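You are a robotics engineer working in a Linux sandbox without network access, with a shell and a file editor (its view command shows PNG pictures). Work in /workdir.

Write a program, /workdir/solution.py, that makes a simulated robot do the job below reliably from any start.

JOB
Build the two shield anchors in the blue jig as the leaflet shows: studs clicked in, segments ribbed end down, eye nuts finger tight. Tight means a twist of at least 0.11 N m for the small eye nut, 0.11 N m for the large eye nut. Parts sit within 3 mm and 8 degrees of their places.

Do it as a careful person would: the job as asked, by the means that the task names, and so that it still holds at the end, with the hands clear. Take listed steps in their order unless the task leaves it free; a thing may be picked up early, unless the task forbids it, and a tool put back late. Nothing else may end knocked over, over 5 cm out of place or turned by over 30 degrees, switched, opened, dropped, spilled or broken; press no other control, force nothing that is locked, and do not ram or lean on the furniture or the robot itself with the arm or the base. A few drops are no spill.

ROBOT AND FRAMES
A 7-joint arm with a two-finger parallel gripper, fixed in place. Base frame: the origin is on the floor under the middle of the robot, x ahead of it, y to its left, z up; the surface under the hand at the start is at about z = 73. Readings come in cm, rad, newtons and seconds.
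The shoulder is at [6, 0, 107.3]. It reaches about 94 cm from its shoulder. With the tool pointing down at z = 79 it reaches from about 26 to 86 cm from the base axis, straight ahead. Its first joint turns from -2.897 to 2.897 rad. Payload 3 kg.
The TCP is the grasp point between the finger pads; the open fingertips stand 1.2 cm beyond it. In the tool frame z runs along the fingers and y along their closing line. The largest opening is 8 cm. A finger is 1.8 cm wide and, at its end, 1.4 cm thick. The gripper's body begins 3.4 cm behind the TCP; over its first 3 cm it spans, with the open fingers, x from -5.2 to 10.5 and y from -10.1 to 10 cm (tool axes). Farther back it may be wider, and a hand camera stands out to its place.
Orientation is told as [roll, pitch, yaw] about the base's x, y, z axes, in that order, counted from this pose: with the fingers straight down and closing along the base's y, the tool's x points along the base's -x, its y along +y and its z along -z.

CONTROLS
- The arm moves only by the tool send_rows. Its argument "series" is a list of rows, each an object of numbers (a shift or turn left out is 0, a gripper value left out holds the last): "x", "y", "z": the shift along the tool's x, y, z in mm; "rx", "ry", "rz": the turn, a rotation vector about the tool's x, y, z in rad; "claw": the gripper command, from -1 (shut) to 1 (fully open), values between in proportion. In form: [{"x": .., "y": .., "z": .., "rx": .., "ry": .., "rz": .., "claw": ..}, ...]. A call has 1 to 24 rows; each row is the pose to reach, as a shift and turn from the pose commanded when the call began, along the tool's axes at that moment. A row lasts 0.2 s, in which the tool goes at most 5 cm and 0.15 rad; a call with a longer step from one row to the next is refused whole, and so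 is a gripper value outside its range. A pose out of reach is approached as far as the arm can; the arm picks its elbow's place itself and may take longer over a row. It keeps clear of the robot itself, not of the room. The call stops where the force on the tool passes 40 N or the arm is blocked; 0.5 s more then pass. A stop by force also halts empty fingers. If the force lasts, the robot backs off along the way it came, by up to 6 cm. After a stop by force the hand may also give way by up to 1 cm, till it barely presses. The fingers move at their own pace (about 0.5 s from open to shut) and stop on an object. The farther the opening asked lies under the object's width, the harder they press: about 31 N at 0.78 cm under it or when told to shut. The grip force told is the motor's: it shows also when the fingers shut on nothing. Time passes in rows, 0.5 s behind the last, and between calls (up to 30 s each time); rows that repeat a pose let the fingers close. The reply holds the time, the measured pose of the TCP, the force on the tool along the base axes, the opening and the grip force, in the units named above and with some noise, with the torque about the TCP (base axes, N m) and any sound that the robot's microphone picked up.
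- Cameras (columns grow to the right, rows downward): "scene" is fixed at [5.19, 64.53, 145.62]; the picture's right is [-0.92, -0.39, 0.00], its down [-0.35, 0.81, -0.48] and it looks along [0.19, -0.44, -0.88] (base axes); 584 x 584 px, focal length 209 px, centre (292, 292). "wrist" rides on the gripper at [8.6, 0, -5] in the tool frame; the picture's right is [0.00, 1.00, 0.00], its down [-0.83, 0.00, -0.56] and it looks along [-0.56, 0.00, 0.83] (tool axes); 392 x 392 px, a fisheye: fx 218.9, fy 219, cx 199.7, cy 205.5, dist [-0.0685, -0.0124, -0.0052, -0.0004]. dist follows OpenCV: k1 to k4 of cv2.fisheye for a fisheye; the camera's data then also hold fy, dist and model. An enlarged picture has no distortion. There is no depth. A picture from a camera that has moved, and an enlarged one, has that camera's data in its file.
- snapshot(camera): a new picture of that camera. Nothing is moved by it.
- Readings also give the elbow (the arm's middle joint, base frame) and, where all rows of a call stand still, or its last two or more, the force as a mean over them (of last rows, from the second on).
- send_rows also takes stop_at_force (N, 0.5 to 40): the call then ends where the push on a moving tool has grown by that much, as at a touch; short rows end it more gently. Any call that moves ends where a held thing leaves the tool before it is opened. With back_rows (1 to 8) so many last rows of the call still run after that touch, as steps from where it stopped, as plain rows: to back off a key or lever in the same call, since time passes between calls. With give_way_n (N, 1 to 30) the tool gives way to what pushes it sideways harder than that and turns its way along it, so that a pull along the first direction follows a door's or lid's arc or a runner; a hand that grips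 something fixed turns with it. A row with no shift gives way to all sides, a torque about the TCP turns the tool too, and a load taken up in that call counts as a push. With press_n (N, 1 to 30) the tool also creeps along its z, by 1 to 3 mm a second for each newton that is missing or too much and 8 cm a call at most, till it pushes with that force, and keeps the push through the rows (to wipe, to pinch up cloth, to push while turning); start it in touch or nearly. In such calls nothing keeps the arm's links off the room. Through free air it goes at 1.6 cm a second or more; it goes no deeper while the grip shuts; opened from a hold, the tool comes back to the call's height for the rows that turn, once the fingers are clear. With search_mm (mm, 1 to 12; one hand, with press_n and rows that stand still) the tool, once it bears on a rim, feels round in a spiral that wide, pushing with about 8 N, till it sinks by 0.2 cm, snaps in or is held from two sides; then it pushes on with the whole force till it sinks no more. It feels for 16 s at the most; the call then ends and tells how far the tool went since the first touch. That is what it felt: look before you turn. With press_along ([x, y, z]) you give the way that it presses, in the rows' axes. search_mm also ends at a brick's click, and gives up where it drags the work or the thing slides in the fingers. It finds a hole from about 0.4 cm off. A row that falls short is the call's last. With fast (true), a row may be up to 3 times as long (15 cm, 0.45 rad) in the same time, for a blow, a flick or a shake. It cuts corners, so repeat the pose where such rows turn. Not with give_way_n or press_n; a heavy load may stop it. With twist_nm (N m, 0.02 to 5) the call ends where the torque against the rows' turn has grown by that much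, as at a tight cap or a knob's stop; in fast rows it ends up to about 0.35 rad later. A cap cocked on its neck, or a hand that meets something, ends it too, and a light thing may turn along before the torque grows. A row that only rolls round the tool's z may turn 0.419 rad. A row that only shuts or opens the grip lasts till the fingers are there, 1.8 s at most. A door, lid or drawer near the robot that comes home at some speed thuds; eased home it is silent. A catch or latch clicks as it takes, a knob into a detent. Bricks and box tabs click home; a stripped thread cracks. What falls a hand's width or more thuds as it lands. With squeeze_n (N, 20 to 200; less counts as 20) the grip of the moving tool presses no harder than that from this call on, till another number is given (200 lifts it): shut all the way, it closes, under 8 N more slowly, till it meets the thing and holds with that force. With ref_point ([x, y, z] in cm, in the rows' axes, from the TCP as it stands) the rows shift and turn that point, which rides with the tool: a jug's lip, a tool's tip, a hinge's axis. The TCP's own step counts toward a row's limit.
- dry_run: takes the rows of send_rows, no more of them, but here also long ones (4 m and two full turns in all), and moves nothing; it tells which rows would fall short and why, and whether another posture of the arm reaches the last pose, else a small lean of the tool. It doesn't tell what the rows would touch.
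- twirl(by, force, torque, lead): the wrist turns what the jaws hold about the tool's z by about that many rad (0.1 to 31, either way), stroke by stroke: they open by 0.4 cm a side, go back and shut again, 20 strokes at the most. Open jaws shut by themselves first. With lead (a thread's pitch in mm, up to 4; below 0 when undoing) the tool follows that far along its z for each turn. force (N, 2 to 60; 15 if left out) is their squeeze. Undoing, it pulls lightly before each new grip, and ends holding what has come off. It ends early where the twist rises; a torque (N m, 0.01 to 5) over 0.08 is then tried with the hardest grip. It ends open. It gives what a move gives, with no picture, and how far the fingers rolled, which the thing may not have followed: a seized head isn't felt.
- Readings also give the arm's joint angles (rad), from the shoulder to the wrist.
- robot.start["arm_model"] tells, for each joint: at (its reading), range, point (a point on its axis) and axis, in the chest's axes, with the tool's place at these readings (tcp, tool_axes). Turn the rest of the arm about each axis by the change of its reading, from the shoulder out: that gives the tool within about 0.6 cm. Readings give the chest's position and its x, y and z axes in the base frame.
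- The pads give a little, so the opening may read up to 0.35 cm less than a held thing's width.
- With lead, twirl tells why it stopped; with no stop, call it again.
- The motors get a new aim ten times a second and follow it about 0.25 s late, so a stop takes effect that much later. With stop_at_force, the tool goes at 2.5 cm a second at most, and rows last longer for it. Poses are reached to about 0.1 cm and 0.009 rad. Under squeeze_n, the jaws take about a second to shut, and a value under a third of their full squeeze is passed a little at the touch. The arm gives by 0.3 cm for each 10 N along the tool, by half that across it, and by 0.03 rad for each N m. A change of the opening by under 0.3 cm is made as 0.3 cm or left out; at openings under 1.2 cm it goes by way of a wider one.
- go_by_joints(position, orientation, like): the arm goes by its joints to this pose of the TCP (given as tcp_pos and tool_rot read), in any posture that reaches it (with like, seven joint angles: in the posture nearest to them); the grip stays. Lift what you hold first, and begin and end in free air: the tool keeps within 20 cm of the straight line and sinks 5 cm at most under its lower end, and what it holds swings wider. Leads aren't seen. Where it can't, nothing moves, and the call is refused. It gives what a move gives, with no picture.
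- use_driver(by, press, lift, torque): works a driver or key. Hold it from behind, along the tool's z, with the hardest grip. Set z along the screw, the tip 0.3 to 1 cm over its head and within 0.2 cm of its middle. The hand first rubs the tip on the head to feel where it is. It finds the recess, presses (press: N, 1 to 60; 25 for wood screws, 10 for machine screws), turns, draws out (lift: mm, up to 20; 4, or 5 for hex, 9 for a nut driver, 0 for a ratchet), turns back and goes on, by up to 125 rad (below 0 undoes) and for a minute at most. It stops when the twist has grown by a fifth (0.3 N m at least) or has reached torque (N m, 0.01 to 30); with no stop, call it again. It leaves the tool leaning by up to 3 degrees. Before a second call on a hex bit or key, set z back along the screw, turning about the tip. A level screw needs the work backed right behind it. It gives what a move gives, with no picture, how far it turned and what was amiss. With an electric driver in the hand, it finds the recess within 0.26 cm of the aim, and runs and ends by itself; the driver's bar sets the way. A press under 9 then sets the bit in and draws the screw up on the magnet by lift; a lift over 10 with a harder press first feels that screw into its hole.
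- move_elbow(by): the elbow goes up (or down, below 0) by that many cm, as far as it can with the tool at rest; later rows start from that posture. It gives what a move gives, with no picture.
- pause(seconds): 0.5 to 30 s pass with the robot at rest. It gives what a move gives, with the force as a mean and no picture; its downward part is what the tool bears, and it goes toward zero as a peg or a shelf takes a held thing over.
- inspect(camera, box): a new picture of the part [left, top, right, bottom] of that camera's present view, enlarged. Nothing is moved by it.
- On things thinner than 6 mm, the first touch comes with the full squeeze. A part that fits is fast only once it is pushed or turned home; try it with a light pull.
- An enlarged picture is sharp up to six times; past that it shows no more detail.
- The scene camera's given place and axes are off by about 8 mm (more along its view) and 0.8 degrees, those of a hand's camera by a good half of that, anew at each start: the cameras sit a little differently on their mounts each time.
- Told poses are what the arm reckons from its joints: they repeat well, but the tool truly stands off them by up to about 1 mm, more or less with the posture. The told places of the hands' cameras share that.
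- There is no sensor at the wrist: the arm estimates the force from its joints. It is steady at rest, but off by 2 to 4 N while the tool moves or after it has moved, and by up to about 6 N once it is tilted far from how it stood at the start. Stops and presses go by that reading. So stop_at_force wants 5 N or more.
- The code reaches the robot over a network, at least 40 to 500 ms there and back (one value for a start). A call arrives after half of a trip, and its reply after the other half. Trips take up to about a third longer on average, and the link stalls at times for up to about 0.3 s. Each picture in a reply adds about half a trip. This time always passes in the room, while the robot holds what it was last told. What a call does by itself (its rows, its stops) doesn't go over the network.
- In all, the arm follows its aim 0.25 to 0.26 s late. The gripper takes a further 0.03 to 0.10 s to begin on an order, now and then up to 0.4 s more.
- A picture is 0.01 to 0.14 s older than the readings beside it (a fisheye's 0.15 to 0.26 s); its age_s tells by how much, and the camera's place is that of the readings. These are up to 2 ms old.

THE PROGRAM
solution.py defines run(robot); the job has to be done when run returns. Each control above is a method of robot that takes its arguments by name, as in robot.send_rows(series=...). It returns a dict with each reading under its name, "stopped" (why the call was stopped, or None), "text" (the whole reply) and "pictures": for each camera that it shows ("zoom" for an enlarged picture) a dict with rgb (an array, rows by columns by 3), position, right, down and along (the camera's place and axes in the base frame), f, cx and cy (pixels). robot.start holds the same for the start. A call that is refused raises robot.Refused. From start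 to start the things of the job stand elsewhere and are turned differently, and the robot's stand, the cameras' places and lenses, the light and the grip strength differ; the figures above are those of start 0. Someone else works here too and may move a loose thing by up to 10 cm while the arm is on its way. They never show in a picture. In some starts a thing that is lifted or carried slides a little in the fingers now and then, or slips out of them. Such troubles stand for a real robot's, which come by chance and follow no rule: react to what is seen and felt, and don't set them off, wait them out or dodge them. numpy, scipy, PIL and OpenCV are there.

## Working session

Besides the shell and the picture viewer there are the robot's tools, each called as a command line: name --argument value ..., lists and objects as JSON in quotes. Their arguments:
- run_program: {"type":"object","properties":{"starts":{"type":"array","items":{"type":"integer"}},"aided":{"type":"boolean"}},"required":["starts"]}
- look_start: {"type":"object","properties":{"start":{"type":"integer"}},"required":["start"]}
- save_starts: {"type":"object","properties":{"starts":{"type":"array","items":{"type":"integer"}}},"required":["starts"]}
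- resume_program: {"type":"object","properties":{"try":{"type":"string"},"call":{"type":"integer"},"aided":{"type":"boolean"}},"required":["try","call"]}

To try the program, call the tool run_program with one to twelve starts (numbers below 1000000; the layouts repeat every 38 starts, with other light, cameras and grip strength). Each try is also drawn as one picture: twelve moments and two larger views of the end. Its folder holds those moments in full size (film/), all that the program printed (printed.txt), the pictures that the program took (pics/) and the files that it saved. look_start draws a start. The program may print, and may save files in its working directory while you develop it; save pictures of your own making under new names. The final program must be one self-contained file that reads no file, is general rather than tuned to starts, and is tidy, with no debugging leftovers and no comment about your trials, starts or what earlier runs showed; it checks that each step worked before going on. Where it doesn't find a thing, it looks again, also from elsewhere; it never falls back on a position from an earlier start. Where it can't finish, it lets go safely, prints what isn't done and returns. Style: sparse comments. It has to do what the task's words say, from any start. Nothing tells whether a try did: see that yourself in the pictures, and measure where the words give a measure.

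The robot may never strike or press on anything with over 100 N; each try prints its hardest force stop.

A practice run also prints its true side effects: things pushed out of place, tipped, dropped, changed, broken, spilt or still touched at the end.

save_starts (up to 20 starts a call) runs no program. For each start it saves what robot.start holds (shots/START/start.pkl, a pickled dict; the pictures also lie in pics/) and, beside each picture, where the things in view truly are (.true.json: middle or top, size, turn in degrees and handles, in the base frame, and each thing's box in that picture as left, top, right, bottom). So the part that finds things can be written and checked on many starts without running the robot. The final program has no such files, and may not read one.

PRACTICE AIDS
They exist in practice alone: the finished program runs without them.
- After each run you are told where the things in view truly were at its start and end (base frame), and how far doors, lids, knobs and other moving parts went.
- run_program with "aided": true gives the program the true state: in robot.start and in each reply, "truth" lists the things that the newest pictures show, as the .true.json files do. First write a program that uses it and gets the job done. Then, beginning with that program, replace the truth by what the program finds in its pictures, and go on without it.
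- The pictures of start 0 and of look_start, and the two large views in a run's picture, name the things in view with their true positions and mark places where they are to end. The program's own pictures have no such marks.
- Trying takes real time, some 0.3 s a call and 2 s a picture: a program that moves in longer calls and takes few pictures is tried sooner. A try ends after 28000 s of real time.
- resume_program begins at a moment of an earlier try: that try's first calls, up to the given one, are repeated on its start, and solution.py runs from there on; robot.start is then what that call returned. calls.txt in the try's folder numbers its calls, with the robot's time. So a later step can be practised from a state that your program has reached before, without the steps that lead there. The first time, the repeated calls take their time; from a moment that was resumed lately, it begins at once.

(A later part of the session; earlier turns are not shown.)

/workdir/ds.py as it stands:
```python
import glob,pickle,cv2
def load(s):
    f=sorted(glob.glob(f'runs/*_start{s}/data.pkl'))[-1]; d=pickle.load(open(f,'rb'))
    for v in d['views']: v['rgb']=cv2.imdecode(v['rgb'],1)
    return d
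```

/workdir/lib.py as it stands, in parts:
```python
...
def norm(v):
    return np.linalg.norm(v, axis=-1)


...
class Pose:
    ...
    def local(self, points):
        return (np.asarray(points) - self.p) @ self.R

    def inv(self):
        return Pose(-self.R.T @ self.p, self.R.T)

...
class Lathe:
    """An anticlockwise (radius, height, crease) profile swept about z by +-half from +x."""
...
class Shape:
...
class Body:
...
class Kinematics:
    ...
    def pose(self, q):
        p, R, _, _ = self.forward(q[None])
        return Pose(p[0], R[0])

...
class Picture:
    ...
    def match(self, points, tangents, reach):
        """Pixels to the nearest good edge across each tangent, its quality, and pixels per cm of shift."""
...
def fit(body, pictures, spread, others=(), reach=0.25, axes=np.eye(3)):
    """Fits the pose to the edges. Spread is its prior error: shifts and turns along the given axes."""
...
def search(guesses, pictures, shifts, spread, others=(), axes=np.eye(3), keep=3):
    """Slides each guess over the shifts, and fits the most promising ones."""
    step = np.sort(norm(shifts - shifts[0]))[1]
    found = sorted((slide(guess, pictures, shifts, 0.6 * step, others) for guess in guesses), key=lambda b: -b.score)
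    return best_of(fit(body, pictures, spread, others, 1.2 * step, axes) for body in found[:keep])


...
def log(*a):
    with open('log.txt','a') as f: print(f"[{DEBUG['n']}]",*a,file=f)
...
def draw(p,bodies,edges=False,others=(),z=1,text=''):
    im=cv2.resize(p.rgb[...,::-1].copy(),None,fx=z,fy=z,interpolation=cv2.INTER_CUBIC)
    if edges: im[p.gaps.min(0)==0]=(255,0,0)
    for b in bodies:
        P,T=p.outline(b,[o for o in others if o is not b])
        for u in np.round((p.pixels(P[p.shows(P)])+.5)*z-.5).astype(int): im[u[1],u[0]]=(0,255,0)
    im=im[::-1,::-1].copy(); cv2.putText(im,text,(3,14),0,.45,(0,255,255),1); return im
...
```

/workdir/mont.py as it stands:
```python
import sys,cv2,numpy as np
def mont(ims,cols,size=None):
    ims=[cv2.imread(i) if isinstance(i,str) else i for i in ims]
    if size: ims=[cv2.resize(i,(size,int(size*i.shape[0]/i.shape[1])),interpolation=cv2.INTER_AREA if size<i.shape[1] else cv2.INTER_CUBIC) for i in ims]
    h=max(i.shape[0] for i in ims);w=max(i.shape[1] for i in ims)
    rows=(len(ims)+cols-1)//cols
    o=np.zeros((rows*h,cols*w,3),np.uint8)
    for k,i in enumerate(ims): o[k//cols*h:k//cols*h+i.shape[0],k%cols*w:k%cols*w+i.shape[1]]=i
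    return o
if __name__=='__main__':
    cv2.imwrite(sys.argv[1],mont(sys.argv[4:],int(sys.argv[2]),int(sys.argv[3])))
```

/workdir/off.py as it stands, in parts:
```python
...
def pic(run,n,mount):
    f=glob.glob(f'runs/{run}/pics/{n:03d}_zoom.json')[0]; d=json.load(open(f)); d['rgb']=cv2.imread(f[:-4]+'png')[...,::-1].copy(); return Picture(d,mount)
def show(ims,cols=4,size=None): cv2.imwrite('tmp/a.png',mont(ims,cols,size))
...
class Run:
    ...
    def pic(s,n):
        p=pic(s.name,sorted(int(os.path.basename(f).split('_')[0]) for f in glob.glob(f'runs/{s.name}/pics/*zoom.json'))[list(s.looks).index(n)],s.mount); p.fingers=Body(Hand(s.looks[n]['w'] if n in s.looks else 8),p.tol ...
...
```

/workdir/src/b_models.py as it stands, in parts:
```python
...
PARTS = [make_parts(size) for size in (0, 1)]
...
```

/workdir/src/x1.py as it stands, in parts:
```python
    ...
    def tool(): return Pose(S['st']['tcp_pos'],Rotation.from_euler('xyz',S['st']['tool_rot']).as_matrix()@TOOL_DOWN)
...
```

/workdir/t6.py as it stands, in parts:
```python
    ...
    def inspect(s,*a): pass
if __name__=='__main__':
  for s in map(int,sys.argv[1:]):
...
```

run_program --starts '[0,8,20,22,24,25]' --aided true

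```text
start 0: the program ran to its end; ended at 992 s after 827 calls; force stops 0; side effects: none; picture: runs/030_start0/film.png
truly, at the start (base frame, cm): small shield segment middle [-1.1, 51.7, 77.6], turned -2.0 degrees; small shield segment middle [3.9, 51.5, 77.6], turned -2.0 degrees; small shield segment middle [8.9, 51.3, 77.6], turned -2.0 degrees; small spring band middle [0.1, 75.1, 73.5], turned -161.0 degrees; small shield ferrule middle [44.0, 30.5, 73.6], turned 108.0 degrees; small shield washer middle [14.1, 43.0, 74.8], turned -2.0 degrees; large shield segment middle [36.1, 37.6, 77.3], turned 93.0 degrees; large shield segment middle [39.2, 56.2, 77.3], turned -148.0 degrees; large shield segment middle [73.7, 38.4, 78.2], turned 94.0 degrees; large spring band middle [68.6, 43.5, 74.4], turned -138.0 degrees; large shield ferrule middle [51.0, 38.1, 73.6], turned 33.0 degrees; large shield washer middle [76.8, 44.1, 74.8], turned -16.0 degrees; small cone stud middle [14.9, 51.0, 79.3], turned -2.0 degrees; small eye nut middle [29.7, 39.6, 74.2], turned 97.0 degrees; large cone stud middle [79.6, 51.6, 80.1], turned -16.0 degrees; large eye nut middle [71.2, 29.9, 74.7], turned -17.0 degrees
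truly, at the end (base frame, cm): small shield segment middle [30.9, 48.5, 79.7], turned -121.0 degrees; small spring band middle [30.0, 48.9, 80.2], turned 112.0 degrees; small shield washer middle [30.0, 49.0, 83.7], turned -30.0 degrees; large shield segment middle [42.0, 48.4, 80.3], turned 120.0 degrees; large shield segment middle [44.1, 48.4, 80.3], turned -120.0 degrees; large spring band middle [43.0, 49.0, 80.2], turned -112.0 degrees; large shield ferrule middle [43.0, 49.1, 84.2], turned 2.0 degrees; large shield washer middle [43.0, 48.9, 84.9], turned -121.0 degrees; small cone stud middle [30.0, 49.0, 79.8], turned -16.0 degrees; small eye nut middle [30.0, 49.0, 86.9], turned 21.0 degrees; large eye nut middle [43.0, 49.0, 88.8], turned 56.0 degrees; shield anchor leaflet middle [44.0, 79.9, 86.3], turned 7.0 degrees
the large ferrule slipped out
the large washer has moved
the small eye nut slipped out
Both anchors are built and tight.
real 885 cpu 63 MB 324

start 8: the program ran to its end; ended at 341 s after 336 calls; force stops 2, the hardest at 41 N; side effects: none; picture: runs/030_start8/film.png
truly, at the start (base frame, cm): small shield segment middle [7.2, 76.5, 77.6], turned -47.0 degrees; small shield segment middle [10.6, 72.9, 77.6], turned -47.0 degrees; small shield segment middle [14.0, 69.3, 77.6], turned -47.0 degrees; small spring band middle [31.9, 65.6, 73.5], turned -86.0 degrees; small shield ferrule middle [45.2, 59.3, 73.6], turned 154.0 degrees; small shield washer middle [11.9, 59.7, 74.8], turned -47.0 degrees; large shield segment middle [25.5, 69.0, 77.3], turned 2.0 degrees; large shield segment middle [43.8, 29.7, 78.2], turned -13.0 degrees; large shield segment middle [55.6, 13.4, 73.6], turned 67.0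 degrees; large spring band middle [57.8, 44.8, 73.5], turned 64.0 degrees; large shield ferrule middle [24.1, 42.0, 73.6], turned 102.0 degrees; large shield washer middle [46.9, 21.8, 74.8], turned -63.0 degrees; small cone stud middle [18.0, 64.8, 79.3], turned -47.0 degrees; small eye nut middle [16.7, 44.6, 74.2], turned 60.0 degrees; large cone stud middle [54.3, 24.9, 80.1], turned -63.0 degrees; large eye nut middle [77.6, 36.1, 74.5], turned 132.0 degrees
truly, at the end (base frame, cm): small shield segment middle [27.9, 54.7, 79.7], turned -165.0 degrees; small shield segment middle [26.6, 56.1, 79.7], turned 75.0 degrees; small spring band middle [31.9, 65.6, 73.5], turned -86.0 degrees; small shield ferrule middle [45.2, 59.3, 73.6], turned 154.0 degrees; small shield washer middle [11.9, 59.7, 74.8], turned -47.0 degrees; large shield segment middle [35.4, 47.1, 80.3], turned 75.0 degrees; large shield segment middle [37.8, 47.7, 80.3], turned -46.0 degrees; large shield segment middle [55.6, 13.4, 73.6], turned 67.0 degrees; large spring band middle [57.8, 44.8, 73.5], turned 64.0 degrees; large shield ferrule middle [24.1, 42.0, 73.6], turned 102.0 degrees; large shield washer middle [46.9, 21.8, 74.8], turned -63.0 degrees; small cone stud middle [27.6, 55.9, 79.8], turned -45.0 degrees; small eye nut middle [16.7, 44.6, 74.2], turned 60.0 degrees; large cone stud middle [36.8, 46.7, 80.6], turned -30.0 degrees; large eye nut middle [77.6, 36.1, 74.5], turned 132.0 degrees; small shield parts board middle [7.1, 64.8, 74.3], turned -47.0 degrees
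Stopped: the large segment can't be gripped where it lies.
Not done: large washer not fitted; small washer not fitted; large eye nut not fitted; small eye nut not fitted; large band not fitted; large ferrule not fitted; large segment not fitted; small band not fitted; small ferrule not fitted; small eye nut not tight; large eye nut not tight
real 367 cpu 75 MB 355

start 20: the program ran to its end; ended at 1057 s after 840 calls; force stops 0; side effects: none; picture: runs/030_start20/film.png
truly, at the start (base frame, cm): small shield segment middle [23.2, 79.8, 77.6], turned -50.0 degrees; small shield segment middle [26.5, 76.0, 77.6], turned -50.0 degrees; small shield segment middle [29.7, 72.2, 77.6], turned -50.0 degrees; small spring band middle [32.6, 41.3, 73.5], turned 121.0 degrees; small shield ferrule middle [45.7, 70.2, 73.6], turned -85.0 degrees; small shield washer middle [27.1, 62.7, 74.8], turned -50.0 degrees; large shield segment middle [59.6, 54.2, 77.3], turned 123.0 degrees; large shield segment middle [64.4, 32.0, 78.2], turned -17.0 degrees; large shield segment middle [67.2, 29.4, 78.2], turned -146.0 degrees; large spring band middle [77.2, 17.3, 73.5], turned -9.0 degrees; large shield ferrule middle [64.0, 14.1, 74.3], turned 117.0 degrees; large shield washer middle [68.2, 23.7, 74.8], turned -45.0 degrees; small cone stud middle [33.5, 67.5, 79.3], turned -50.0 degrees; small eye nut middle [38.6, 81.1, 74.2], turned -146.0 degrees; large cone stud middle [74.2, 29.0, 80.1], turned -45.0 degrees; large eye nut middle [46.9, 22.3, 74.5], turned -10.0 degrees
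truly, at the end (base frame, cm): small shield segment middle [42.0, 54.9, 79.7], turned -165.0 degrees; small spring band middle [41.7, 55.9, 80.2], turned 121.0 degrees; large shield segment middle [49.7, 47.0, 80.3], turned 75.0 degrees; large shield segment middle [51.2, 45.5, 80.3], turned -165.0 degrees; large spring band middle [51.0, 46.7, 80.2], turned -15.0 degrees; large shield ferrule middle [51.0, 46.7, 84.2], turned 100.0 degrees; large shield washer middle [50.9, 46.7, 84.9], turned -30.0 degrees; small eye nut middle [41.7, 55.9, 86.9], turned -81.0 degrees; large cone stud middle [50.9, 46.7, 80.6], turned -30.0 degrees; large eye nut middle [50.9, 46.7, 88.8], turned 40.0 degrees; small shield parts board middle [22.5, 68.1, 74.3], turned -50.0 degrees
the large band didn't go on
the large washer slipped out
the small eye nut slipped out
Both anchors are built and tight.
real 997 cpu 88 MB 350

start 22: the program ran to its end; ended at 213 s after 312 calls; force stops 0; side effects: sh stud large is still touched; picture: runs/030_start22/film.png
truly, at the start (base frame, cm): small shield segment middle [28.6, 65.0, 77.6], turned -41.0 degrees; small shield segment middle [32.4, 61.7, 77.6], turned -41.0 degrees; small shield segment middle [36.2, 58.4, 77.6], turned -41.0 degrees; small spring band middle [35.0, 30.8, 73.5], turned 70.0 degrees; small shield ferrule middle [47.8, 46.6, 73.6], turned -91.0 degrees; small shield washer middle [35.1, 48.7, 74.8], turned -41.0 degrees; large shield segment middle [57.8, 18.4, 74.2], turned 177.0 degrees; large shield segment middle [70.2, 18.2, 78.2], turned -46.0 degrees; large shield segment middle [73.7, 14.6, 78.2], turned -46.0 degrees; large spring band middle [40.4, 18.5, 73.5],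 turned 0.0 degrees; large shield ferrule middle [77.6, 32.6, 73.6], turned -147.0 degrees; large shield washer middle [71.7, 5.0, 74.8], turned -46.0 degrees; small cone stud middle [40.7, 54.4, 79.3], turned -41.0 degrees; small eye nut middle [29.8, 38.5, 74.7], turned -43.0 degrees; large cone stud middle [77.8, 10.2, 80.1], turned -46.0 degrees; large eye nut middle [81.6, 3.2, 74.8], turned 63.0 degrees
truly, at the end (base frame, cm): small shield segment middle [28.6, 65.0, 77.6], turned -41.0 degrees; small shield segment middle [32.4, 61.7, 77.6], turned -41.0 degrees; small shield segment middle [36.2, 58.4, 77.6], turned -41.0 degrees; small spring band middle [35.0, 30.8, 73.5], turned 70.0 degrees; small shield ferrule middle [47.8, 46.6, 73.6], turned -91.0 degrees; small shield washer middle [35.1, 48.7, 74.8], turned -41.0 degrees; large shield segment middle [57.8, 18.4, 74.2], turned 177.0 degrees; large shield segment middle [70.2, 18.2, 78.2], turned -46.0 degrees; large shield segment middle [73.7, 14.6, 78.2], turned -46.0 degrees; large spring band middle [40.4, 18.5, 73.5], turned 0.0 degrees; large shield ferrule middle [77.6, 32.6, 73.6], turned -147.0 degrees; large shield washer middle [71.7, 5.0, 74.8], turned -46.0 degrees; small cone stud middle [45.2, 38.2, 79.8], turned -60.0 degrees; small eye nut middle [29.8, 38.5, 74.7], turned -43.0 degrees; large cone stud middle [54.3, 28.2, 84.2], turned -27.0 degrees; large eye nut middle [81.6, 3.2, 74.8], turned 63.0 degrees
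the large stud didn't go on
Stopped: there is no place for the large stud.
Not done: large stud not fitted; large washer not fitted; small segment not fitted; small washer not fitted; large segment not fitted; small segment not fitted; small segment not fitted; large segment not fitted; small eye nut not fitted; large band not fitted; large ferrule not fitted; large segment not fitted; large eye nut not fitted; small ferrule not fitted; small band not fitted; small eye nut not tight; large eye nut not tight
real 346 cpu 91 MB 387

start 24: the program ran to its end; ended at 367 s after 361 calls; force stops 0; side effects: none; picture: runs/030_start24/film.png
truly, at the start (base frame, cm): small shield segment middle [34.6, 59.1, 77.6], turned -45.0 degrees; small shield segment middle [38.1, 55.5, 77.6], turned -45.0 degrees; small shield segment middle [41.6, 52.0, 77.6], turned -45.0 degrees; small spring band middle [26.6, 29.7, 73.5], turned 6.0 degrees; small shield ferrule middle [31.0, 49.4, 74.5], turned -73.0 degrees; small shield washer middle [39.7, 42.4, 74.8], turned -45.0 degrees; large shield segment middle [70.8, 24.0, 77.3], turned -67.0 degrees; large shield segment middle [77.9, 30.2, 77.3], turned -82.0 degrees; large shield segment middle [75.1, 3.9, 78.2], turned -55.0 degrees; large spring band middle [63.1, 32.0, 73.5], turned 164.0 degrees; large shield ferrule middle [56.3, 16.1, 73.6], turned 3.0 degrees; large shield washer middle [74.4, -3.9, 74.8], turned -50.0 degrees; small cone stud middle [45.8, 47.7, 79.3], turned -45.0 degrees; small eye nut middle [34.7, 34.8, 75.1], turned 45.0 degrees; large cone stud middle [80.8, 0.9, 80.1], turned -50.0 degrees; large eye nut middle [93.5, 10.4, 74.5], turned 136.0 degrees
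truly, at the end (base frame, cm): small shield segment middle [49.1, 33.5, 79.7], turned -165.0 degrees; small shield segment middle [49.6, 35.3, 79.7], turned -45.0 degrees; small shield segment middle [47.6, 34.9, 79.7], turned 75.0 degrees; small spring band middle [26.6, 29.7, 73.5], turned 6.0 degrees; small shield ferrule middle [31.0, 49.4, 74.5], turned -73.0 degrees; small shield washer middle [39.7, 42.4, 74.8], turned -45.0 degrees; large shield segment middle [56.8, 25.8, 80.3], turned 76.0 degrees; large shield segment middle [58.3, 24.3, 80.3], turned -165.0 degrees; large shield segment middle [59.0, 26.5, 80.3], turned -45.0 degrees; large spring band middle [63.1, 32.0, 73.5], turned 164.0 degrees; large shield ferrule middle [56.3, 16.1, 73.6], turned 3.0 degrees; large shield washer middle [74.4, -3.9, 74.8], turned -50.0 degrees; small cone stud middle [48.8, 34.6, 79.8], turned -45.0 degrees; small eye nut middle [34.7, 34.8, 75.1], turned 45.0 degrees; large cone stud middle [58.0, 25.5, 80.6], turned -15.0 degrees; large eye nut middle [93.5, 10.4, 74.5], turned 136.0 degrees
Stopped: the small band can't be gripped where it lies.
Not done: large washer not fitted; small washer not fitted; small eye nut not fitted; large eye nut not fitted; large ferrule not fitted; large band not fitted; small ferrule not fitted; small band not fitted; small eye nut not tight; large eye nut not tight
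real 380 cpu 65 MB 356

start 25: the program ran to its end; ended at 160 s after 201 calls; force stops 0; side effects: sh stud large is still touched; picture: runs/030_start25/film.png
truly, at the start (base frame, cm): small shield segment middle [42.5, 62.4, 77.6], turned -46.0 degrees; small shield segment middle [46.0, 58.8, 77.6], turned -46.0 degrees; small shield segment middle [49.5, 55.2, 77.6], turned -46.0 degrees; small spring band middle [62.0, 65.9, 73.5], turned 31.0 degrees; small shield ferrule middle [28.5, 39.7, 73.6], turned 4.0 degrees; small shield washer middle [47.5, 45.6, 74.8], turned -46.0 degrees; large shield segment middle [70.2, 34.0, 77.3], turned 124.0 degrees; large shield segment middle [82.7, 22.0, 78.2], turned -30.0 degrees; large shield segment middle [87.7, 0.2, 77.3], turned 34.0 degrees; large spring band middle [66.3, 7.4, 73.5], turned 32.0 degrees; large shield ferrule middle [76.4, 13.1, 74.5], turned -136.0 degrees; large shield washer middle [87.1, 10.4, 74.8], turned -47.0 degrees; small cone stud middle [53.6, 50.8, 79.3], turned -46.0 degrees; small eye nut middle [45.6, 34.7, 74.3], turned -30.0 degrees; large cone stud middle [93.3, 15.5, 80.1], turned -47.0 degrees; large eye nut middle [80.0, 5.3, 75.4], turned -176.0 degrees
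truly, at the end (base frame, cm): small shield segment middle [42.5, 62.4, 77.6], turned -46.0 degrees; small shield segment middle [46.0, 58.8, 77.6], turned -46.0 degrees; small shield segment middle [49.5, 55.2, 77.6], turned -46.0 degrees; small spring band middle [62.0, 65.9, 73.5], turned 31.0 degrees; small shield ferrule middle [28.5, 39.7, 73.6], turned 4.0 degrees; small shield washer middle [47.5, 45.6, 74.8], turned -46.0 degrees; large shield segment middle [70.2, 34.0, 77.3], turned 124.0 degrees; large shield segment middle [82.7, 22.0, 78.2], turned -30.0 degrees; large shield segment middle [87.7, 0.2, 77.3], turned 34.0 degrees; large shield ferrule middle [76.4, 13.1, 74.5], turned -136.0 degrees; large shield washer middle [87.1, 10.4, 74.8], turned -47.0 degrees; small cone stud middle [59.4, 38.2, 79.8], turned -60.0 degrees; small eye nut middle [45.6, 34.7, 74.3], turned -30.0 degrees; large cone stud middle [68.1, 28.8, 84.2], turned -27.0 degrees; large eye nut middle [80.0, 5.3, 75.4], turned -176.0 degrees; large shield parts board middle [82.3, 15.5, 74.3], turned -47.0 degrees
the large stud didn't go on
Stopped: there is no place for the large stud.
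Not done: large stud not fitted; small segment not fitted; small segment not fitted; small segment not fitted; small washer not fitted; large washer not fitted; large segment not fitted; large segment not fitted; small eye nut not fitted; large eye nut not fitted; large segment not fitted; large band not fitted; large ferrule not fitted; small band not fitted; small ferrule not fitted; small eye nut not tight; large eye nut not tight
real 193 cpu 23 MB 327
```

```bash
cd /workdir && for s in 22 25; do grep -v review runs/030_start$s/log.txt | cut -c1-330; done; grep -h "fixed\|collect" runs/030_start{0,8,20,24}/log.txt | cut -c1-260; cat > sumlog.py <<'EOF'
import sys,re,glob
for r in sys.argv[1:]:
    print('==',r); out=''
    for l in open(f'runs/{r}/log.txt'):
        n,l=l.rstrip().split('] ',1); l=l.strip(); w=l.split()
        if w[0]=='pick': m=re.match(r'pick (\w)\w+ (\w{3}).*?\[(.*?)\] cost (\S+) open (\S+) low (\d) lean (\d+)',l); out+=f"\n{n[1:]} {m[1]}{m[2]} c{m[4]} l{m[7]}"
        elif w[0]=='review': out+=' r'+w[1].lstrip('0.')
        elif w[0]=='held': out+=' h'+w[2][2:]+('!' if re.search(r'\] \[.*?(\d\d|[4-9])\..*?\]',l.split('err')[0]) else '')
        elif w[0] in('lower','press'): out+=f' {w[0][0].upper()}{w[1]}'
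        elif w[0]=='confirm': out+=f' C{w[1][0]}{w[2][2:]}'
        elif w[0]=='roll': out+=f' t{w[1]}'+('s' if 'stopped' in l else '')
        elif w[0] in('nut','fixed'): pass
        elif w[0]=='collect:': out+=' <'+l[9:].split(' cpu')[0]+l.split('wrong')[1][:150]+'>'
        else: out+=' '+l[:80]
    print(out)
EOF
python sumlog.py 030_start0 030_start8 030_start20
```

```text
[151] fixed [('board', [-28.1, -0.2, -0.1], 0.58), ('board', [28.7, -4.6, -0.1], 0.64), ('leaflet', [-12.3, 19.4, 0.9], 0.65), ('chest', [-47.0, 1.2, 21.5], 0.81)]
[151] collect: missing ['large segment'] cpu 59 settles 156 wrong [] 
[263] fixed [('board', [-27.9, -0.2, -0.0], 0.61), ('board', [28.7, -4.5, -0.1], 0.72), ('leaflet', [-12.1, 19.7, 0.6], 0.65), ('chest', [-47.0, 1.2, 21.5], 0.81)]
[263] collect: missing [] cpu 88 settles 258 wrong [('large segment', 0.6)] 
[263] pick small stud [-21.2   8.2   6.3] cost 0.0 open 3.6 low 0 lean 0
[276]   held w1.56 0.60 (wide 0.60) [ 0.04 -0.02  0.02] [-0. -0. -0.] err[ 0.06  0.08 -0.07] tilt 0/0
[278]   held w1.56 0.61 (wide 0.61) [-0.01 -0.    0.  ] [ 0. -0.  0.] err[ 0.07 -0.01 -0.01] tilt 0/0
[280]   held w1.56 0.63 (wide 0.63) [0.02 0.01 0.  ] [-0.  0. -0.] err[ 0.05  0.05 -0.06] tilt 0/0
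[282]   lower 0.11 [-1. -3.  2.] stopped in row 2: the force on the tool changed by []
[283]   press -0.00 [ -8. -10.  27.]  ['heard: snap']
[289]   confirm True 0.73 [-6.51  0.31  1.24] err[ 0.25  0.21 -0.18] tilt 1/0
[289] pick large stud [36.3  3.2  7.1] cost 0.0 open 4.0 low 0 lean 0
[302]   held w1.97 0.66 (wide 0.66) [-0.41 -0.    0.57] [ 0.  2. -0.] err[ 0.3   0.42 -0.66] tilt 2/0
[305]   held w1.97 0.62 (wide 0.63) [ 0.01  0.02 -0.01] [ 0.  0. -0.] err[ 0.13  0.57 -0.6 ] tilt 0/2
[307]   held w1.97 0.65 (wide 0.67) [ 0.02 -0.01 -0.01] [-0.  0.  0.] err[ 0.11  0.49 -0.56] tilt 0/2
[309]   lower 3.15 [-1. -0. -3.] stopped in row 1: the force on the tool changed by []
[310]   press 3.06 [ 1. -3.  4.]  []
[311]   press 3.01 [-1. -0. 28.]  []
[312]   press 3.00 [-0.  0. 27.]  []
[312] RECOVER the large stud didn't go on
[150] fixed [('board', [-27.2, -3.0, -0.1], 0.65), ('board', [25.7, 0.2, -0.0], 0.76), ('leaflet', [8.4, 19.1, 0.6], 0.67), ('chest', [-46.7, 1.2, 21.8], 0.87)]
[150] collect: missing [] cpu 19 settles 24 wrong [] 
[150] pick small stud [-19.5   4.8   6.3] cost 0.0 open 3.6 low 0 lean 0
[164]   held w1.56 0.69 (wide 0.70) [ 0.04  0.01 -0.03] [-0.  0.  0.] err[ 0.06  0.13 -0.01] tilt 0/0
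[166]   held w1.56 0.63 (wide 0.64) [ 0.03  0.   -0.01] [ 0. -0.  0.] err[ 0.03  0.08 -0.01] tilt 0/0
[168]   held w1.56 0.60 (wide 0.60) [ 0.02  0.01 -0.01] [-0.  0.  0.] err[ 0.02  0.02 -0.  ] tilt 0/0
[170]   lower 0.11 [ 0. -1.  0.] stopped in row 2: the force on the tool changed by []
[171]   press -0.01 [-10.  -6.  29.]  ['heard: snap']
[177]   confirm True 0.80 [-6.48  0.12  1.4 ] err[ 0.09 -0.01  0.02] tilt 0/0
[177] pick large stud [33.6  8.   7.1] cost 0.9 open 4.0 low 0 lean 30
[191]   held w1.94 0.78 (wide 0.78) [-0.09  0.01  0.73] [ 0. -0. -0.] err[ 0.45  0.09 -0.46] tilt 0/0
[194]   held w1.94 0.74 (wide 0.76) [-0.02 -0.02  0.01] [-0.  0.  0.] err[ 0.52  0.19 -0.49] tilt 1/1
[196]   held w1.94 0.78 (wide 0.78) [ 0.08  0.03 -0.35] [ 0. -0. -0.] err[ 0.26  0.13 -0.25] tilt 0/0
[198]   lower 3.42 [-1.  0. -2.] stopped in row 1: the force on the tool changed by []
[199]   press 3.33 [ 1. -2.  7.]  []
[200]   press 3.29 [ 0. -1. 26.]  []
[201]   press 3.28 [ 1. -0. 28.]  []
[201] RECOVER the large stud didn't go on
[151] fixed [('board', [-29.4, -5.7, -0.1], 0.66), ('board', [33.6, -2.9, -0.1], 0.74), ('leaflet', [8.5, 21.2, 0.6], 0.55), ('chest', [-46.6, 0.8, 22.0], 0.79)]
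[151] collect: missing [] cpu 24 settles 52 wrong [] 
[510] collect: missing [] cpu 46 settles 56 wrong [] [('large ferrule', 0.7, [51.3, 38.3, 73.7], 0)]
[601] collect: missing [] cpu 51 settles 56 wrong [] [('large washer', 0.74, [76.9, 44.2, 74.9], 0)]
[671] collect: missing [] cpu 56 settles 57 wrong [] [('small eye nut', 0.79, [56.1, 33.0, 74.1], 106)]
[145] fixed [('board', [-27.3, -8.1, -0.1], 0.64), ('board', [24.7, -8.1, -0.1], 0.69), ('leaflet', [-4.1, 20.8, 0.7], 0.4), ('chest', [-46.7, 1.0, 21.9], 0.72)]
[145] collect: missing [] cpu 63 settles 216 wrong [] 
[141] fixed [('board', [-28.6, -4.9, -0.0], 0.62), ('board', [28.0, -3.9, -0.0], 0.72), ('leaflet', [1.1, 22.5, 0.8], 0.61), ('chest', [-46.4, 1.0, 22.2], 0.82)]
[141] collect: missing [] cpu 52 settles 165 wrong [] 
[573] collect: missing [] cpu 74 settles 165 wrong [] [('large washer', 0.79, [68.2, 23.8, 74.8], 0)]
[656] collect: missing [] cpu 81 settles 166 wrong [] [('small eye nut', 0.8, [32.1, 46.7, 74.1], 106)]
[142] fixed [('board', [-25.3, -0.8, -0.2], 0.58), ('board', [32.0, -8.5, -0.0], 0.7), ('leaflet', [-7.1, 16.1, 0.7], 0.63), ('chest', [-46.8, 1.3, 21.8], 0.75)]
[142] collect: missing [] cpu 52 settles 144 wrong [('small band', 0.63)] 
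== 030_start0
 <missing [] []>
151 sstu c0.0 l0 r67 r66 r74 h61 h60 h55 L0.09 P-0.03 CT74
177 lstu c1.5 l38 r79 r66 r61 h77 h68 h73 L3.40 P-0.13 P-0.30 CT76
206 sseg c0.9 l0 r54 r57 r72 h66 h55 h68 L-0.04 CT62
234 sseg c0.9 l0 r50 r46 r69 h70 h65! h64 L1.01 CT68
261 sseg c1.0 l0 r56 r48 r60 h66 SETDOWN h65 h66 L-0.05
283 sseg c0.5 l0 r49 r50 r66 h66 h67 h71 L1.24 CT66
310 lseg c0.0 l0 r55 r57 r72 h65 h67 h72 L0.07 CT59
337 lseg c0.0 l0 r38 r43 r74 h71 h75 h68 L0.99 CT63
364 lseg c1.0 l22 r36 r44 r75 h73 h76 h71 L0.07 CT61
390 sban c0.5 l15 r66 r64 r70 h69 h71 h68 L1.94 P-1.53 CT70
418 lban c0.0 l0 r67 r68 r65 h69 h70 h71 L1.85 P-1.00 CT65
444 sfer c0.3 l0 r42 r50 r67 h68 h67 h66 L-0.08 CT67
469 lfer c0.0 l0 r45 r39 r69 RECOVER the large ferrule slipped out <missing [] [] [('large ferrule', 0.7, [51.3, 38.3, 73.7], 0)]>
510 lfer c0.2 l8 r47 r45 r68 h67 h73 h70 L-0.06 CT69
535 swas c0.0 l0 r73 r72 r73 h78 h82 h83 L-0.03 CT75
560 lwas c0.4 l15 r65 r64 rLOST RECOVER the large washer has moved <missing [] [] [('large washer', 0.74, [76.9, 44.2, 74.9], 0)]>
601 lwas c0.5 l15 r66 r63 r69 h79 h59 h61 L-0.05 CT69
628 seye c2.6 l19 r65 r62 r69 h58 SETDOWN h61 RECOVER the small eye nut slipped out <missing [] [] [('small eye nut', 0.79, [56.1, 33.0, 74.1], 106)]>
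671 seye c2.4 l16 r74 r68 r71 h63 h62 h61 L0.12 CT62 t2.77 t3.06 t3.01 t3.02 t3.02 t2.62s t0.67 t2.30s t0.02s
748 leye c0.6 l20 r75 r63 r68 h57 h58 h60 L0.06 CT71 t1.19 t3.02 t2.99 t2.97 t2.96 t2.98 t2.96 t1.74s t0.01s
== 030_start8
 <missing [] []>
145 sstu c0.0 l0 r66 r58 r50 h53 h56 h55 L0.21 P0.08 CT67
171 lstu c0.0 l0 r61 r61 r64 h59 h62 h59 L0.16 P0.01 CT69
198 sseg c0.8 l0 r40 r41 r65 h61 h63 h58 L-0.01 CT61
225 sseg c0.1 l0 r46 r52 r65 h60 h46 h57 L1.14 CT58
253 sseg c1.7 l0 r52 r53 r63 h59 h60 h60 L1.17 CT62
280 lseg c0.0 l0 r42 r45 r61 h60 h65 h72 L0.05 CT59
308 lseg c0.0 l0 r45 r45 r65 h68 h61 h68 L1.30 CT56
== 030_start20
 <missing [] []>
141 sstu c0.0 l0 r68 r67 r66 h62 h60 h62 L0.15 P-0.02 CT77
167 lstu c0.0 l0 r60 r66 r70 h65 h71 h66 L3.57 P0.07 P-0.06 CT66
194 sseg c0.9 l0 r34 r42 r69 h70 h68 h68 L0.02 CT67
221 sseg c0.1 l0 r51 r53 r64 h62 h56 h59 L1.29 CT60
249 sseg c1.3 l8 r52 r43 r61 h58 SETDOWN h69 h70 L-0.05
272 sseg c0.5 l0 r47 r48 r61 h62 h65 h71 L1.28 CT66
299 lseg c0.0 l0 r42 r38 r71 h73 h73 h70 L0.05 CT62
325 lseg c0.0 l0 r47 r48 r63 h65 h67 h73 L1.24 CT68
351 lseg c0.1 l0 r54 r55 r64 h61 h64 h71 L1.22 CT53
377 sban c0.0 l0 r72 r70 r66 h68 h65 h67 L1.81 P-1.34 CT68
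404 lban c0.0 l0 r67 r67 r63 h66 h66 h65 L1.82 P1.27 RECOVER the large band didn't go on SETDOWN h69! h65 h65 L0.12
436 lban c0.2 l8 r69 r70 r64 h65 h66 h65 L1.88 P-1.06 CT71
462 sfer c0.2 l8 r46 r47 r67 h60 h59 h58 L-0.01 CT72
487 lfer c0.2 l25 r43 r45 r66 h60 h63 h64 L-0.04 CT72
513 swas c0.0 l0 r65 r69 r71 h70 h71 h70 L-0.02 CT76
538 lwas c0.0 l0 r72 r72 r69 RECOVER the large washer slipped out <missing [] [] [('large washer', 0.79, [68.2, 23.8, 74.8], 0)]>
573 lwas c0.2 l8 r67 r65 r59 h56 h68 h74 L-0.08 CT76
598 seye c3.8 l47 r51 r51 r69 h63! SETDOWN h65 h69 L-0.03
622 seye c1.0 l16 r73 r68 r66 RECOVER the small eye nut slipped out <missing [] [] [('small eye nut', 0.8, [32.1, 46.7, 74.1], 106)]>
656 seye c2.9 l16 r67 r73 r70 h71 h70 h67 L0.10 CT71 t2.12 t2.98 t2.91 t2.90 t2.27s t0.65 t2.64 t3.10 t1.02s t0.04s
740 leye c1.0 l16 r64 r71 r71 h74 h74 h72 L-0.00 CT71 t1.37 t3.01 t2.92s t0.66 t2.14 t0.58s t0.66 t1.75 t3.03 t2.96 t1.87s t0.01s
```

```bash
cd /workdir && grep -n -B16 "40 N\|passed" runs/030_start8/texts.txt | grep "^[0-9]*.#\|force\|stopped" | cut -c1-220; python - <<'EOF'
from off import *
ims=[]
for name,n in (('030_start22',302),('030_start25',191),('030_start25',196)):
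    R=Run(name,-1); 
    ims.append(cv2.imread(glob.glob(f'runs/{name}/d/{n:04d}*held.png')[0]))
show(ims,3,520)
EOF
```

```text
477-# 165 send_rows {'press_n': 30, 'press_along': [-0.008999878500492076, 0.0019999176672676824, 0.9999575003550406], 'rows': 5, 'last': {'x': 0.0, 'y': 0.0, 'z': 0.0, 'rx': 0.0, 'ry': 0.0, 'rz': 0.0}} 
481-wrist_force: [-3.0, -4.2, 2.2]
482-mean force: [-3.12, -4.89, 12.76]
485-grip_force: 43.7
493:stopped in row 4: the force on the tool passed its limit at 41 N (the readings are from after the stop); the commanded pose is now the measured one
763-# 192 send_rows {'press_n': 30, 'press_along': [-0.004999979166692708, 0.002999958000136399, 0.9999830000856664], 'rows': 5, 'last': {'x': 0.0, 'y': 0.0, 'z': 0.0, 'rx': 0.0, 'ry': 0.0, 'rz': 0.0}} 
767-wrist_force: [-2.1, -3.5, -1.6]
768-mean force: [-3.77, -3.81, 12.79]
771-grip_force: 42.7
779:stopped in row 4: the force on the tool passed its limit at 41 N (the readings are from after the stop); the commanded pose is now the measured one
```

View /workdir/tmp/a.png

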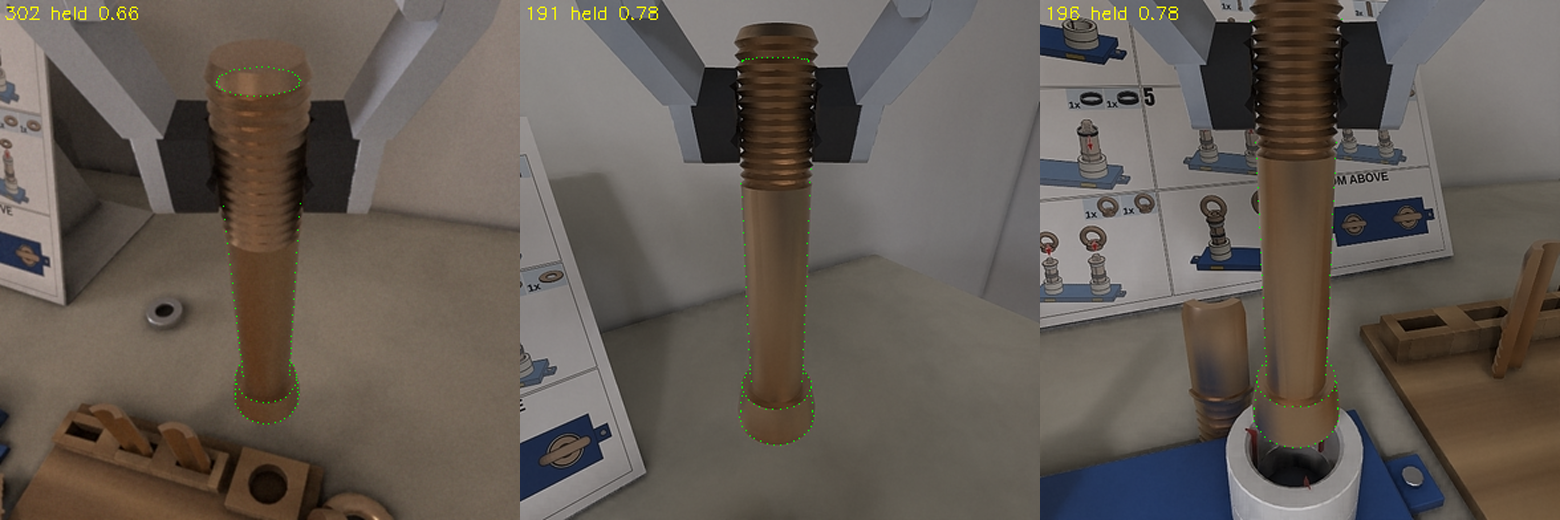

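```bash
cd /workdir && cat > t10.py <<'EOF'
from off import *
import re
def helds(name,what):
    cur=None
    for l in open(f'runs/{name}/log.txt'):
        if '] pick' in l: cur=l.split('pick ')[1].split(' [')[0]
        if ' held ' in l and cur==what: yield int(l[1:l.index(']')])
if __name__=='__main__':
  ims=[]
  for name in ('030_start20','030_start0'):
    R=Run(name,-1); R0=Run(name,0)
    for z in (0,1):
        S=PARTS[z]['stud']; n=next(helds(name,S.name)); p=R.pic(n); tool=p.fingers.pose
        before=R.pic(max(k for k in R.looks if k<n)).fingers.pose
        t=[t for t in R0.T if t.shape is S][0]; h=before.inv()@t.pose; h.p[1]=0
        g=Body(S,tool@h); g=fit(g,[p],(0.05, 0.05, 0.01, 0.012, 0.015, 0.02),[],.2,tool.R); print(g.score)
        ims.append(draw(p,[g],z=2)[:,230:-230])
  show(ims,4)
EOF
python t10.py
```

```text
0.6014819023172268
0.647326450578153
0.6050990385210224
0.6081606718329904
```

View /workdir/tmp/a.png

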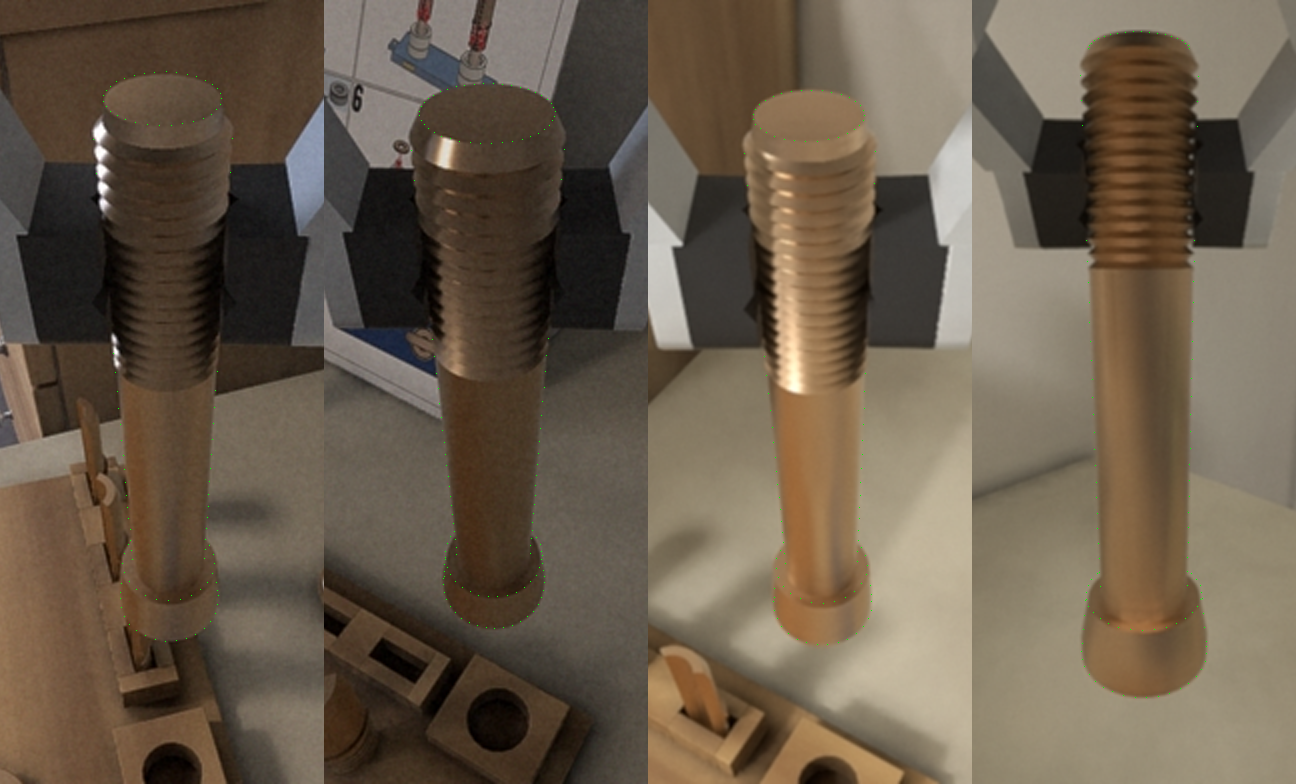

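```bash
cd /workdir && python - <<'EOF'
from t10 import *
def mk(z,a):
    r=(.8,1)[z]; tall=(10.8,12.3)[z]
    return Shape('stud',[Lathe([(0,0,0),(a['cb'],0,1),(a['ct'],a['ch'],1),(a['sh'],a['ch'],0),(a['sh'],tall-a['th'],1),(r,tall-a['th']+.12,0),(r,tall-.2,0),(a['top'],tall,2),(0,tall,0)])])
for z in (0,1):
    D=[]
    for name in ('030_start20','030_start0','030_start8','030_start22','030_start24','030_start25'):
        R=Run(name,-1); R0=Run(name,0); S=PARTS[z]['stud']
        ns=list(helds(name,S.name)); ns=[n for n in ns if n in R.looks]
        if not ns: continue
        before=R.pic(max(k for k in R.looks if k<ns[0])).fingers.pose
        t=[t for t in R0.T if t.shape is S][0]; h=before.inv()@t.pose; h.p[1]=0
        for n in ns[:2]: p=R.pic(n); D.append((p,p.fingers.pose@h))
    r=(.8,1)[z]; a=dict(cb=1.5*r,ct=1.5*r-.17,ch=1.6,sh=r,th=4,top=r-.15)
    def sc(a):
        S=mk(z,a); return np.mean([fit(Body(S,P),[p],(.08,.05,.05,.012,.015,.02),[],.12,p.fingers.pose.R).score for p,P in D])
    print(len(D),sc(a))
    for it in range(2):
      for k,vals in (('sh',np.arange(-.08,.021,.02)),('th',np.arange(-.6,1.2,.1) if not it else np.arange(-.1,.11,.04)),('ct',np.arange(-.09,.07,.03)),('cb',np.arange(-.06,.07,.03)),('top',np.arange(-.06,.07,.02)),('ch',np.arange(-.1,.11,.05))):
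        s=[sc({**a,k:a[k]+v}) for v in vals]; a[k]+=vals[np.argmax(s)]
      print(z,{k:round(float(v),3) for k,v in a.items()},max(s),flush=True)
EOF
```

```text
12 0.5758590854548676
0 {'cb': 1.17, 'ct': 1.09, 'ch': 1.55, 'sh': 0.76, 'th': 3.6, 'top': 0.65} 0.7220208542854092
0 {'cb': 1.17, 'ct': 1.09, 'ch': 1.55, 'sh': 0.76, 'th': 3.58, 'top': 0.65} 0.7286522481020968
8 0.5069384829484603
1 {'cb': 1.44, 'ct': 1.3, 'ch': 1.65, 'sh': 0.96, 'th': 3.4, 'top': 0.87} 0.622112439212997
1 {'cb': 1.44, 'ct': 1.3, 'ch': 1.6, 'sh': 0.96, 'th': 3.42, 'top': 0.87} 0.6260412839489319
```

```bash
cd /workdir && grep "small band" runs/030_start24/cands.txt | cut -c1-150 | head -8; grep "large segment" runs/030_start22/cands.txt | grep -v "TRUE" | cut -c1-150| head; python - <<'EOF'
from off import *
ims=[]
for name,S,k in (('030_start24',PARTS[0]['band'],0),('030_start22',PARTS[1]['segment'],1)):
    R=Run(name,k); t=min([t for t in R.T if t.shape is S],key=lambda t:t.pose.z[2]); print(R.J.local(t.middle),t.pose.z,[x for x in R.d['truth'] if norm(x['centre']-t.middle)<.1])
    f=[b for b in R.loose if b.shape is S and b.pose.z[2]<2]; print([(R.J.local(b.middle),b.pose.z,b.pose.R[:,0]) for b in f])
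    ns=[n for n,l in R.looks.items() if l['r']==8 and norm(l['c']-t.middle)<8]; print(ns)
    if not ns: ns=[n for n,l in R.looks.items() if l['r']==15 and norm(l['c']-t.middle)<16]
    for n in ns[:2]: ims.append(draw(R.pic(n),f+[t]*(S.kind=='band'),text=str(n)))
    if S.kind=='band':
        for n in [n for n,l in R.looks.items() if l['r']==8 and norm(l['c']-f[0].middle)<7][:2]: ims.append(draw(R.pic(n),f,text=str(n)))
show(ims,3,400)
EOF
```

```text
[111, 131] small band 0.60 vote 0.74 [-0.69 -0.09] True TRUE 0.24 [26.6 29.8 73.3]
[109, 129] small band 0.50 vote 0.33 [ 0.07 -0.06] False false small ferrule 0.15 [30.9 49.5 74.6]
[111, 131] small band 0.57 vote 0.67 [-0.68 -0.1 ] True TRUE 0.14 [26.7 29.8 73.4]
[111, 131] small band 0.59 vote 0.62 [-0.7  -0.09] True TRUE 0.18 [26.6 29.8 73.3]
[74, 95] small band 0.74 vote 0.44 [-0.45  0.54] False false large segment 9.04 [71.6 15.2 75.2]
[119, 136] small band 0.61 vote 0.53 [0.22 0.53] False false small segment 17.05 [17.9 60.6 74.6]
[119, 136] small band 0.50 vote 0.53 [0.23 0.54] False false small segment 16.82 [18.1 60.4 74.8]
[123, 139] small band 0.58 vote 0.39 [0.04 0.04] False false small ferrule 10.05 [23.7 42.5 74.1]
[80, 104, 127] large segment 0.49 vote 0.51 [ 0.27 -0.12] False false large ferrule 16.86 [65.7 44.5 74.3]
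[234, 255] large segment 0.60 vote 0.50 [-0.07  0.41] True false small segment 8.68 [20.4 68.  77.4]
[234, 255] large segment 0.56 vote 0.48 [-0.19  0.37] True false small segment 8.30 [20.7 67.4 77.4]
[-18.66  -19.218   0.443] [0. 0. 1.] [{'name': 'small spring band', 'centre': [26.6, 29.7, 73.5], 'size': [3.3, 3.3, 1.0], 'yaw': 6.0, 'tilt': 0, 'foot_top_z': [73.0, 74.0]}]
[(array([ 63.466, -25.488,   1.975]), array([ 0.63 ,  0.672, -0.388]), array([-0.726,  0.687,  0.011]))]
[111, 131]
[16.367 -5.173  1.242] [0.052 0.983 0.174] [{'name': 'large shield segment', 'centre': [57.8, 18.4, 74.2], 'size': [3.1, 1.2, 8.6], 'yaw': 177.0, 'tilt': 80, 'foot_top_z': [72.5, 75.8]}]
[(array([25.275,  3.483,  5.16 ]), array([-0.,  0.,  1.]), array([ 0.697,  0.717, -0.   ])), (array([30.282,  3.397,  5.194]), array([0., 0., 1.]), array([ 0.709,  0.706, -0.   ])), (array([-45.098,   3.478,   4.404]), array([-0.,  0.,  1.]), array([ 0.072,  0.997, -0.   ]))]
[69, 77, 79, 90, 101, 103, 114, 178, 189, 199, 213, 225, 239]
```

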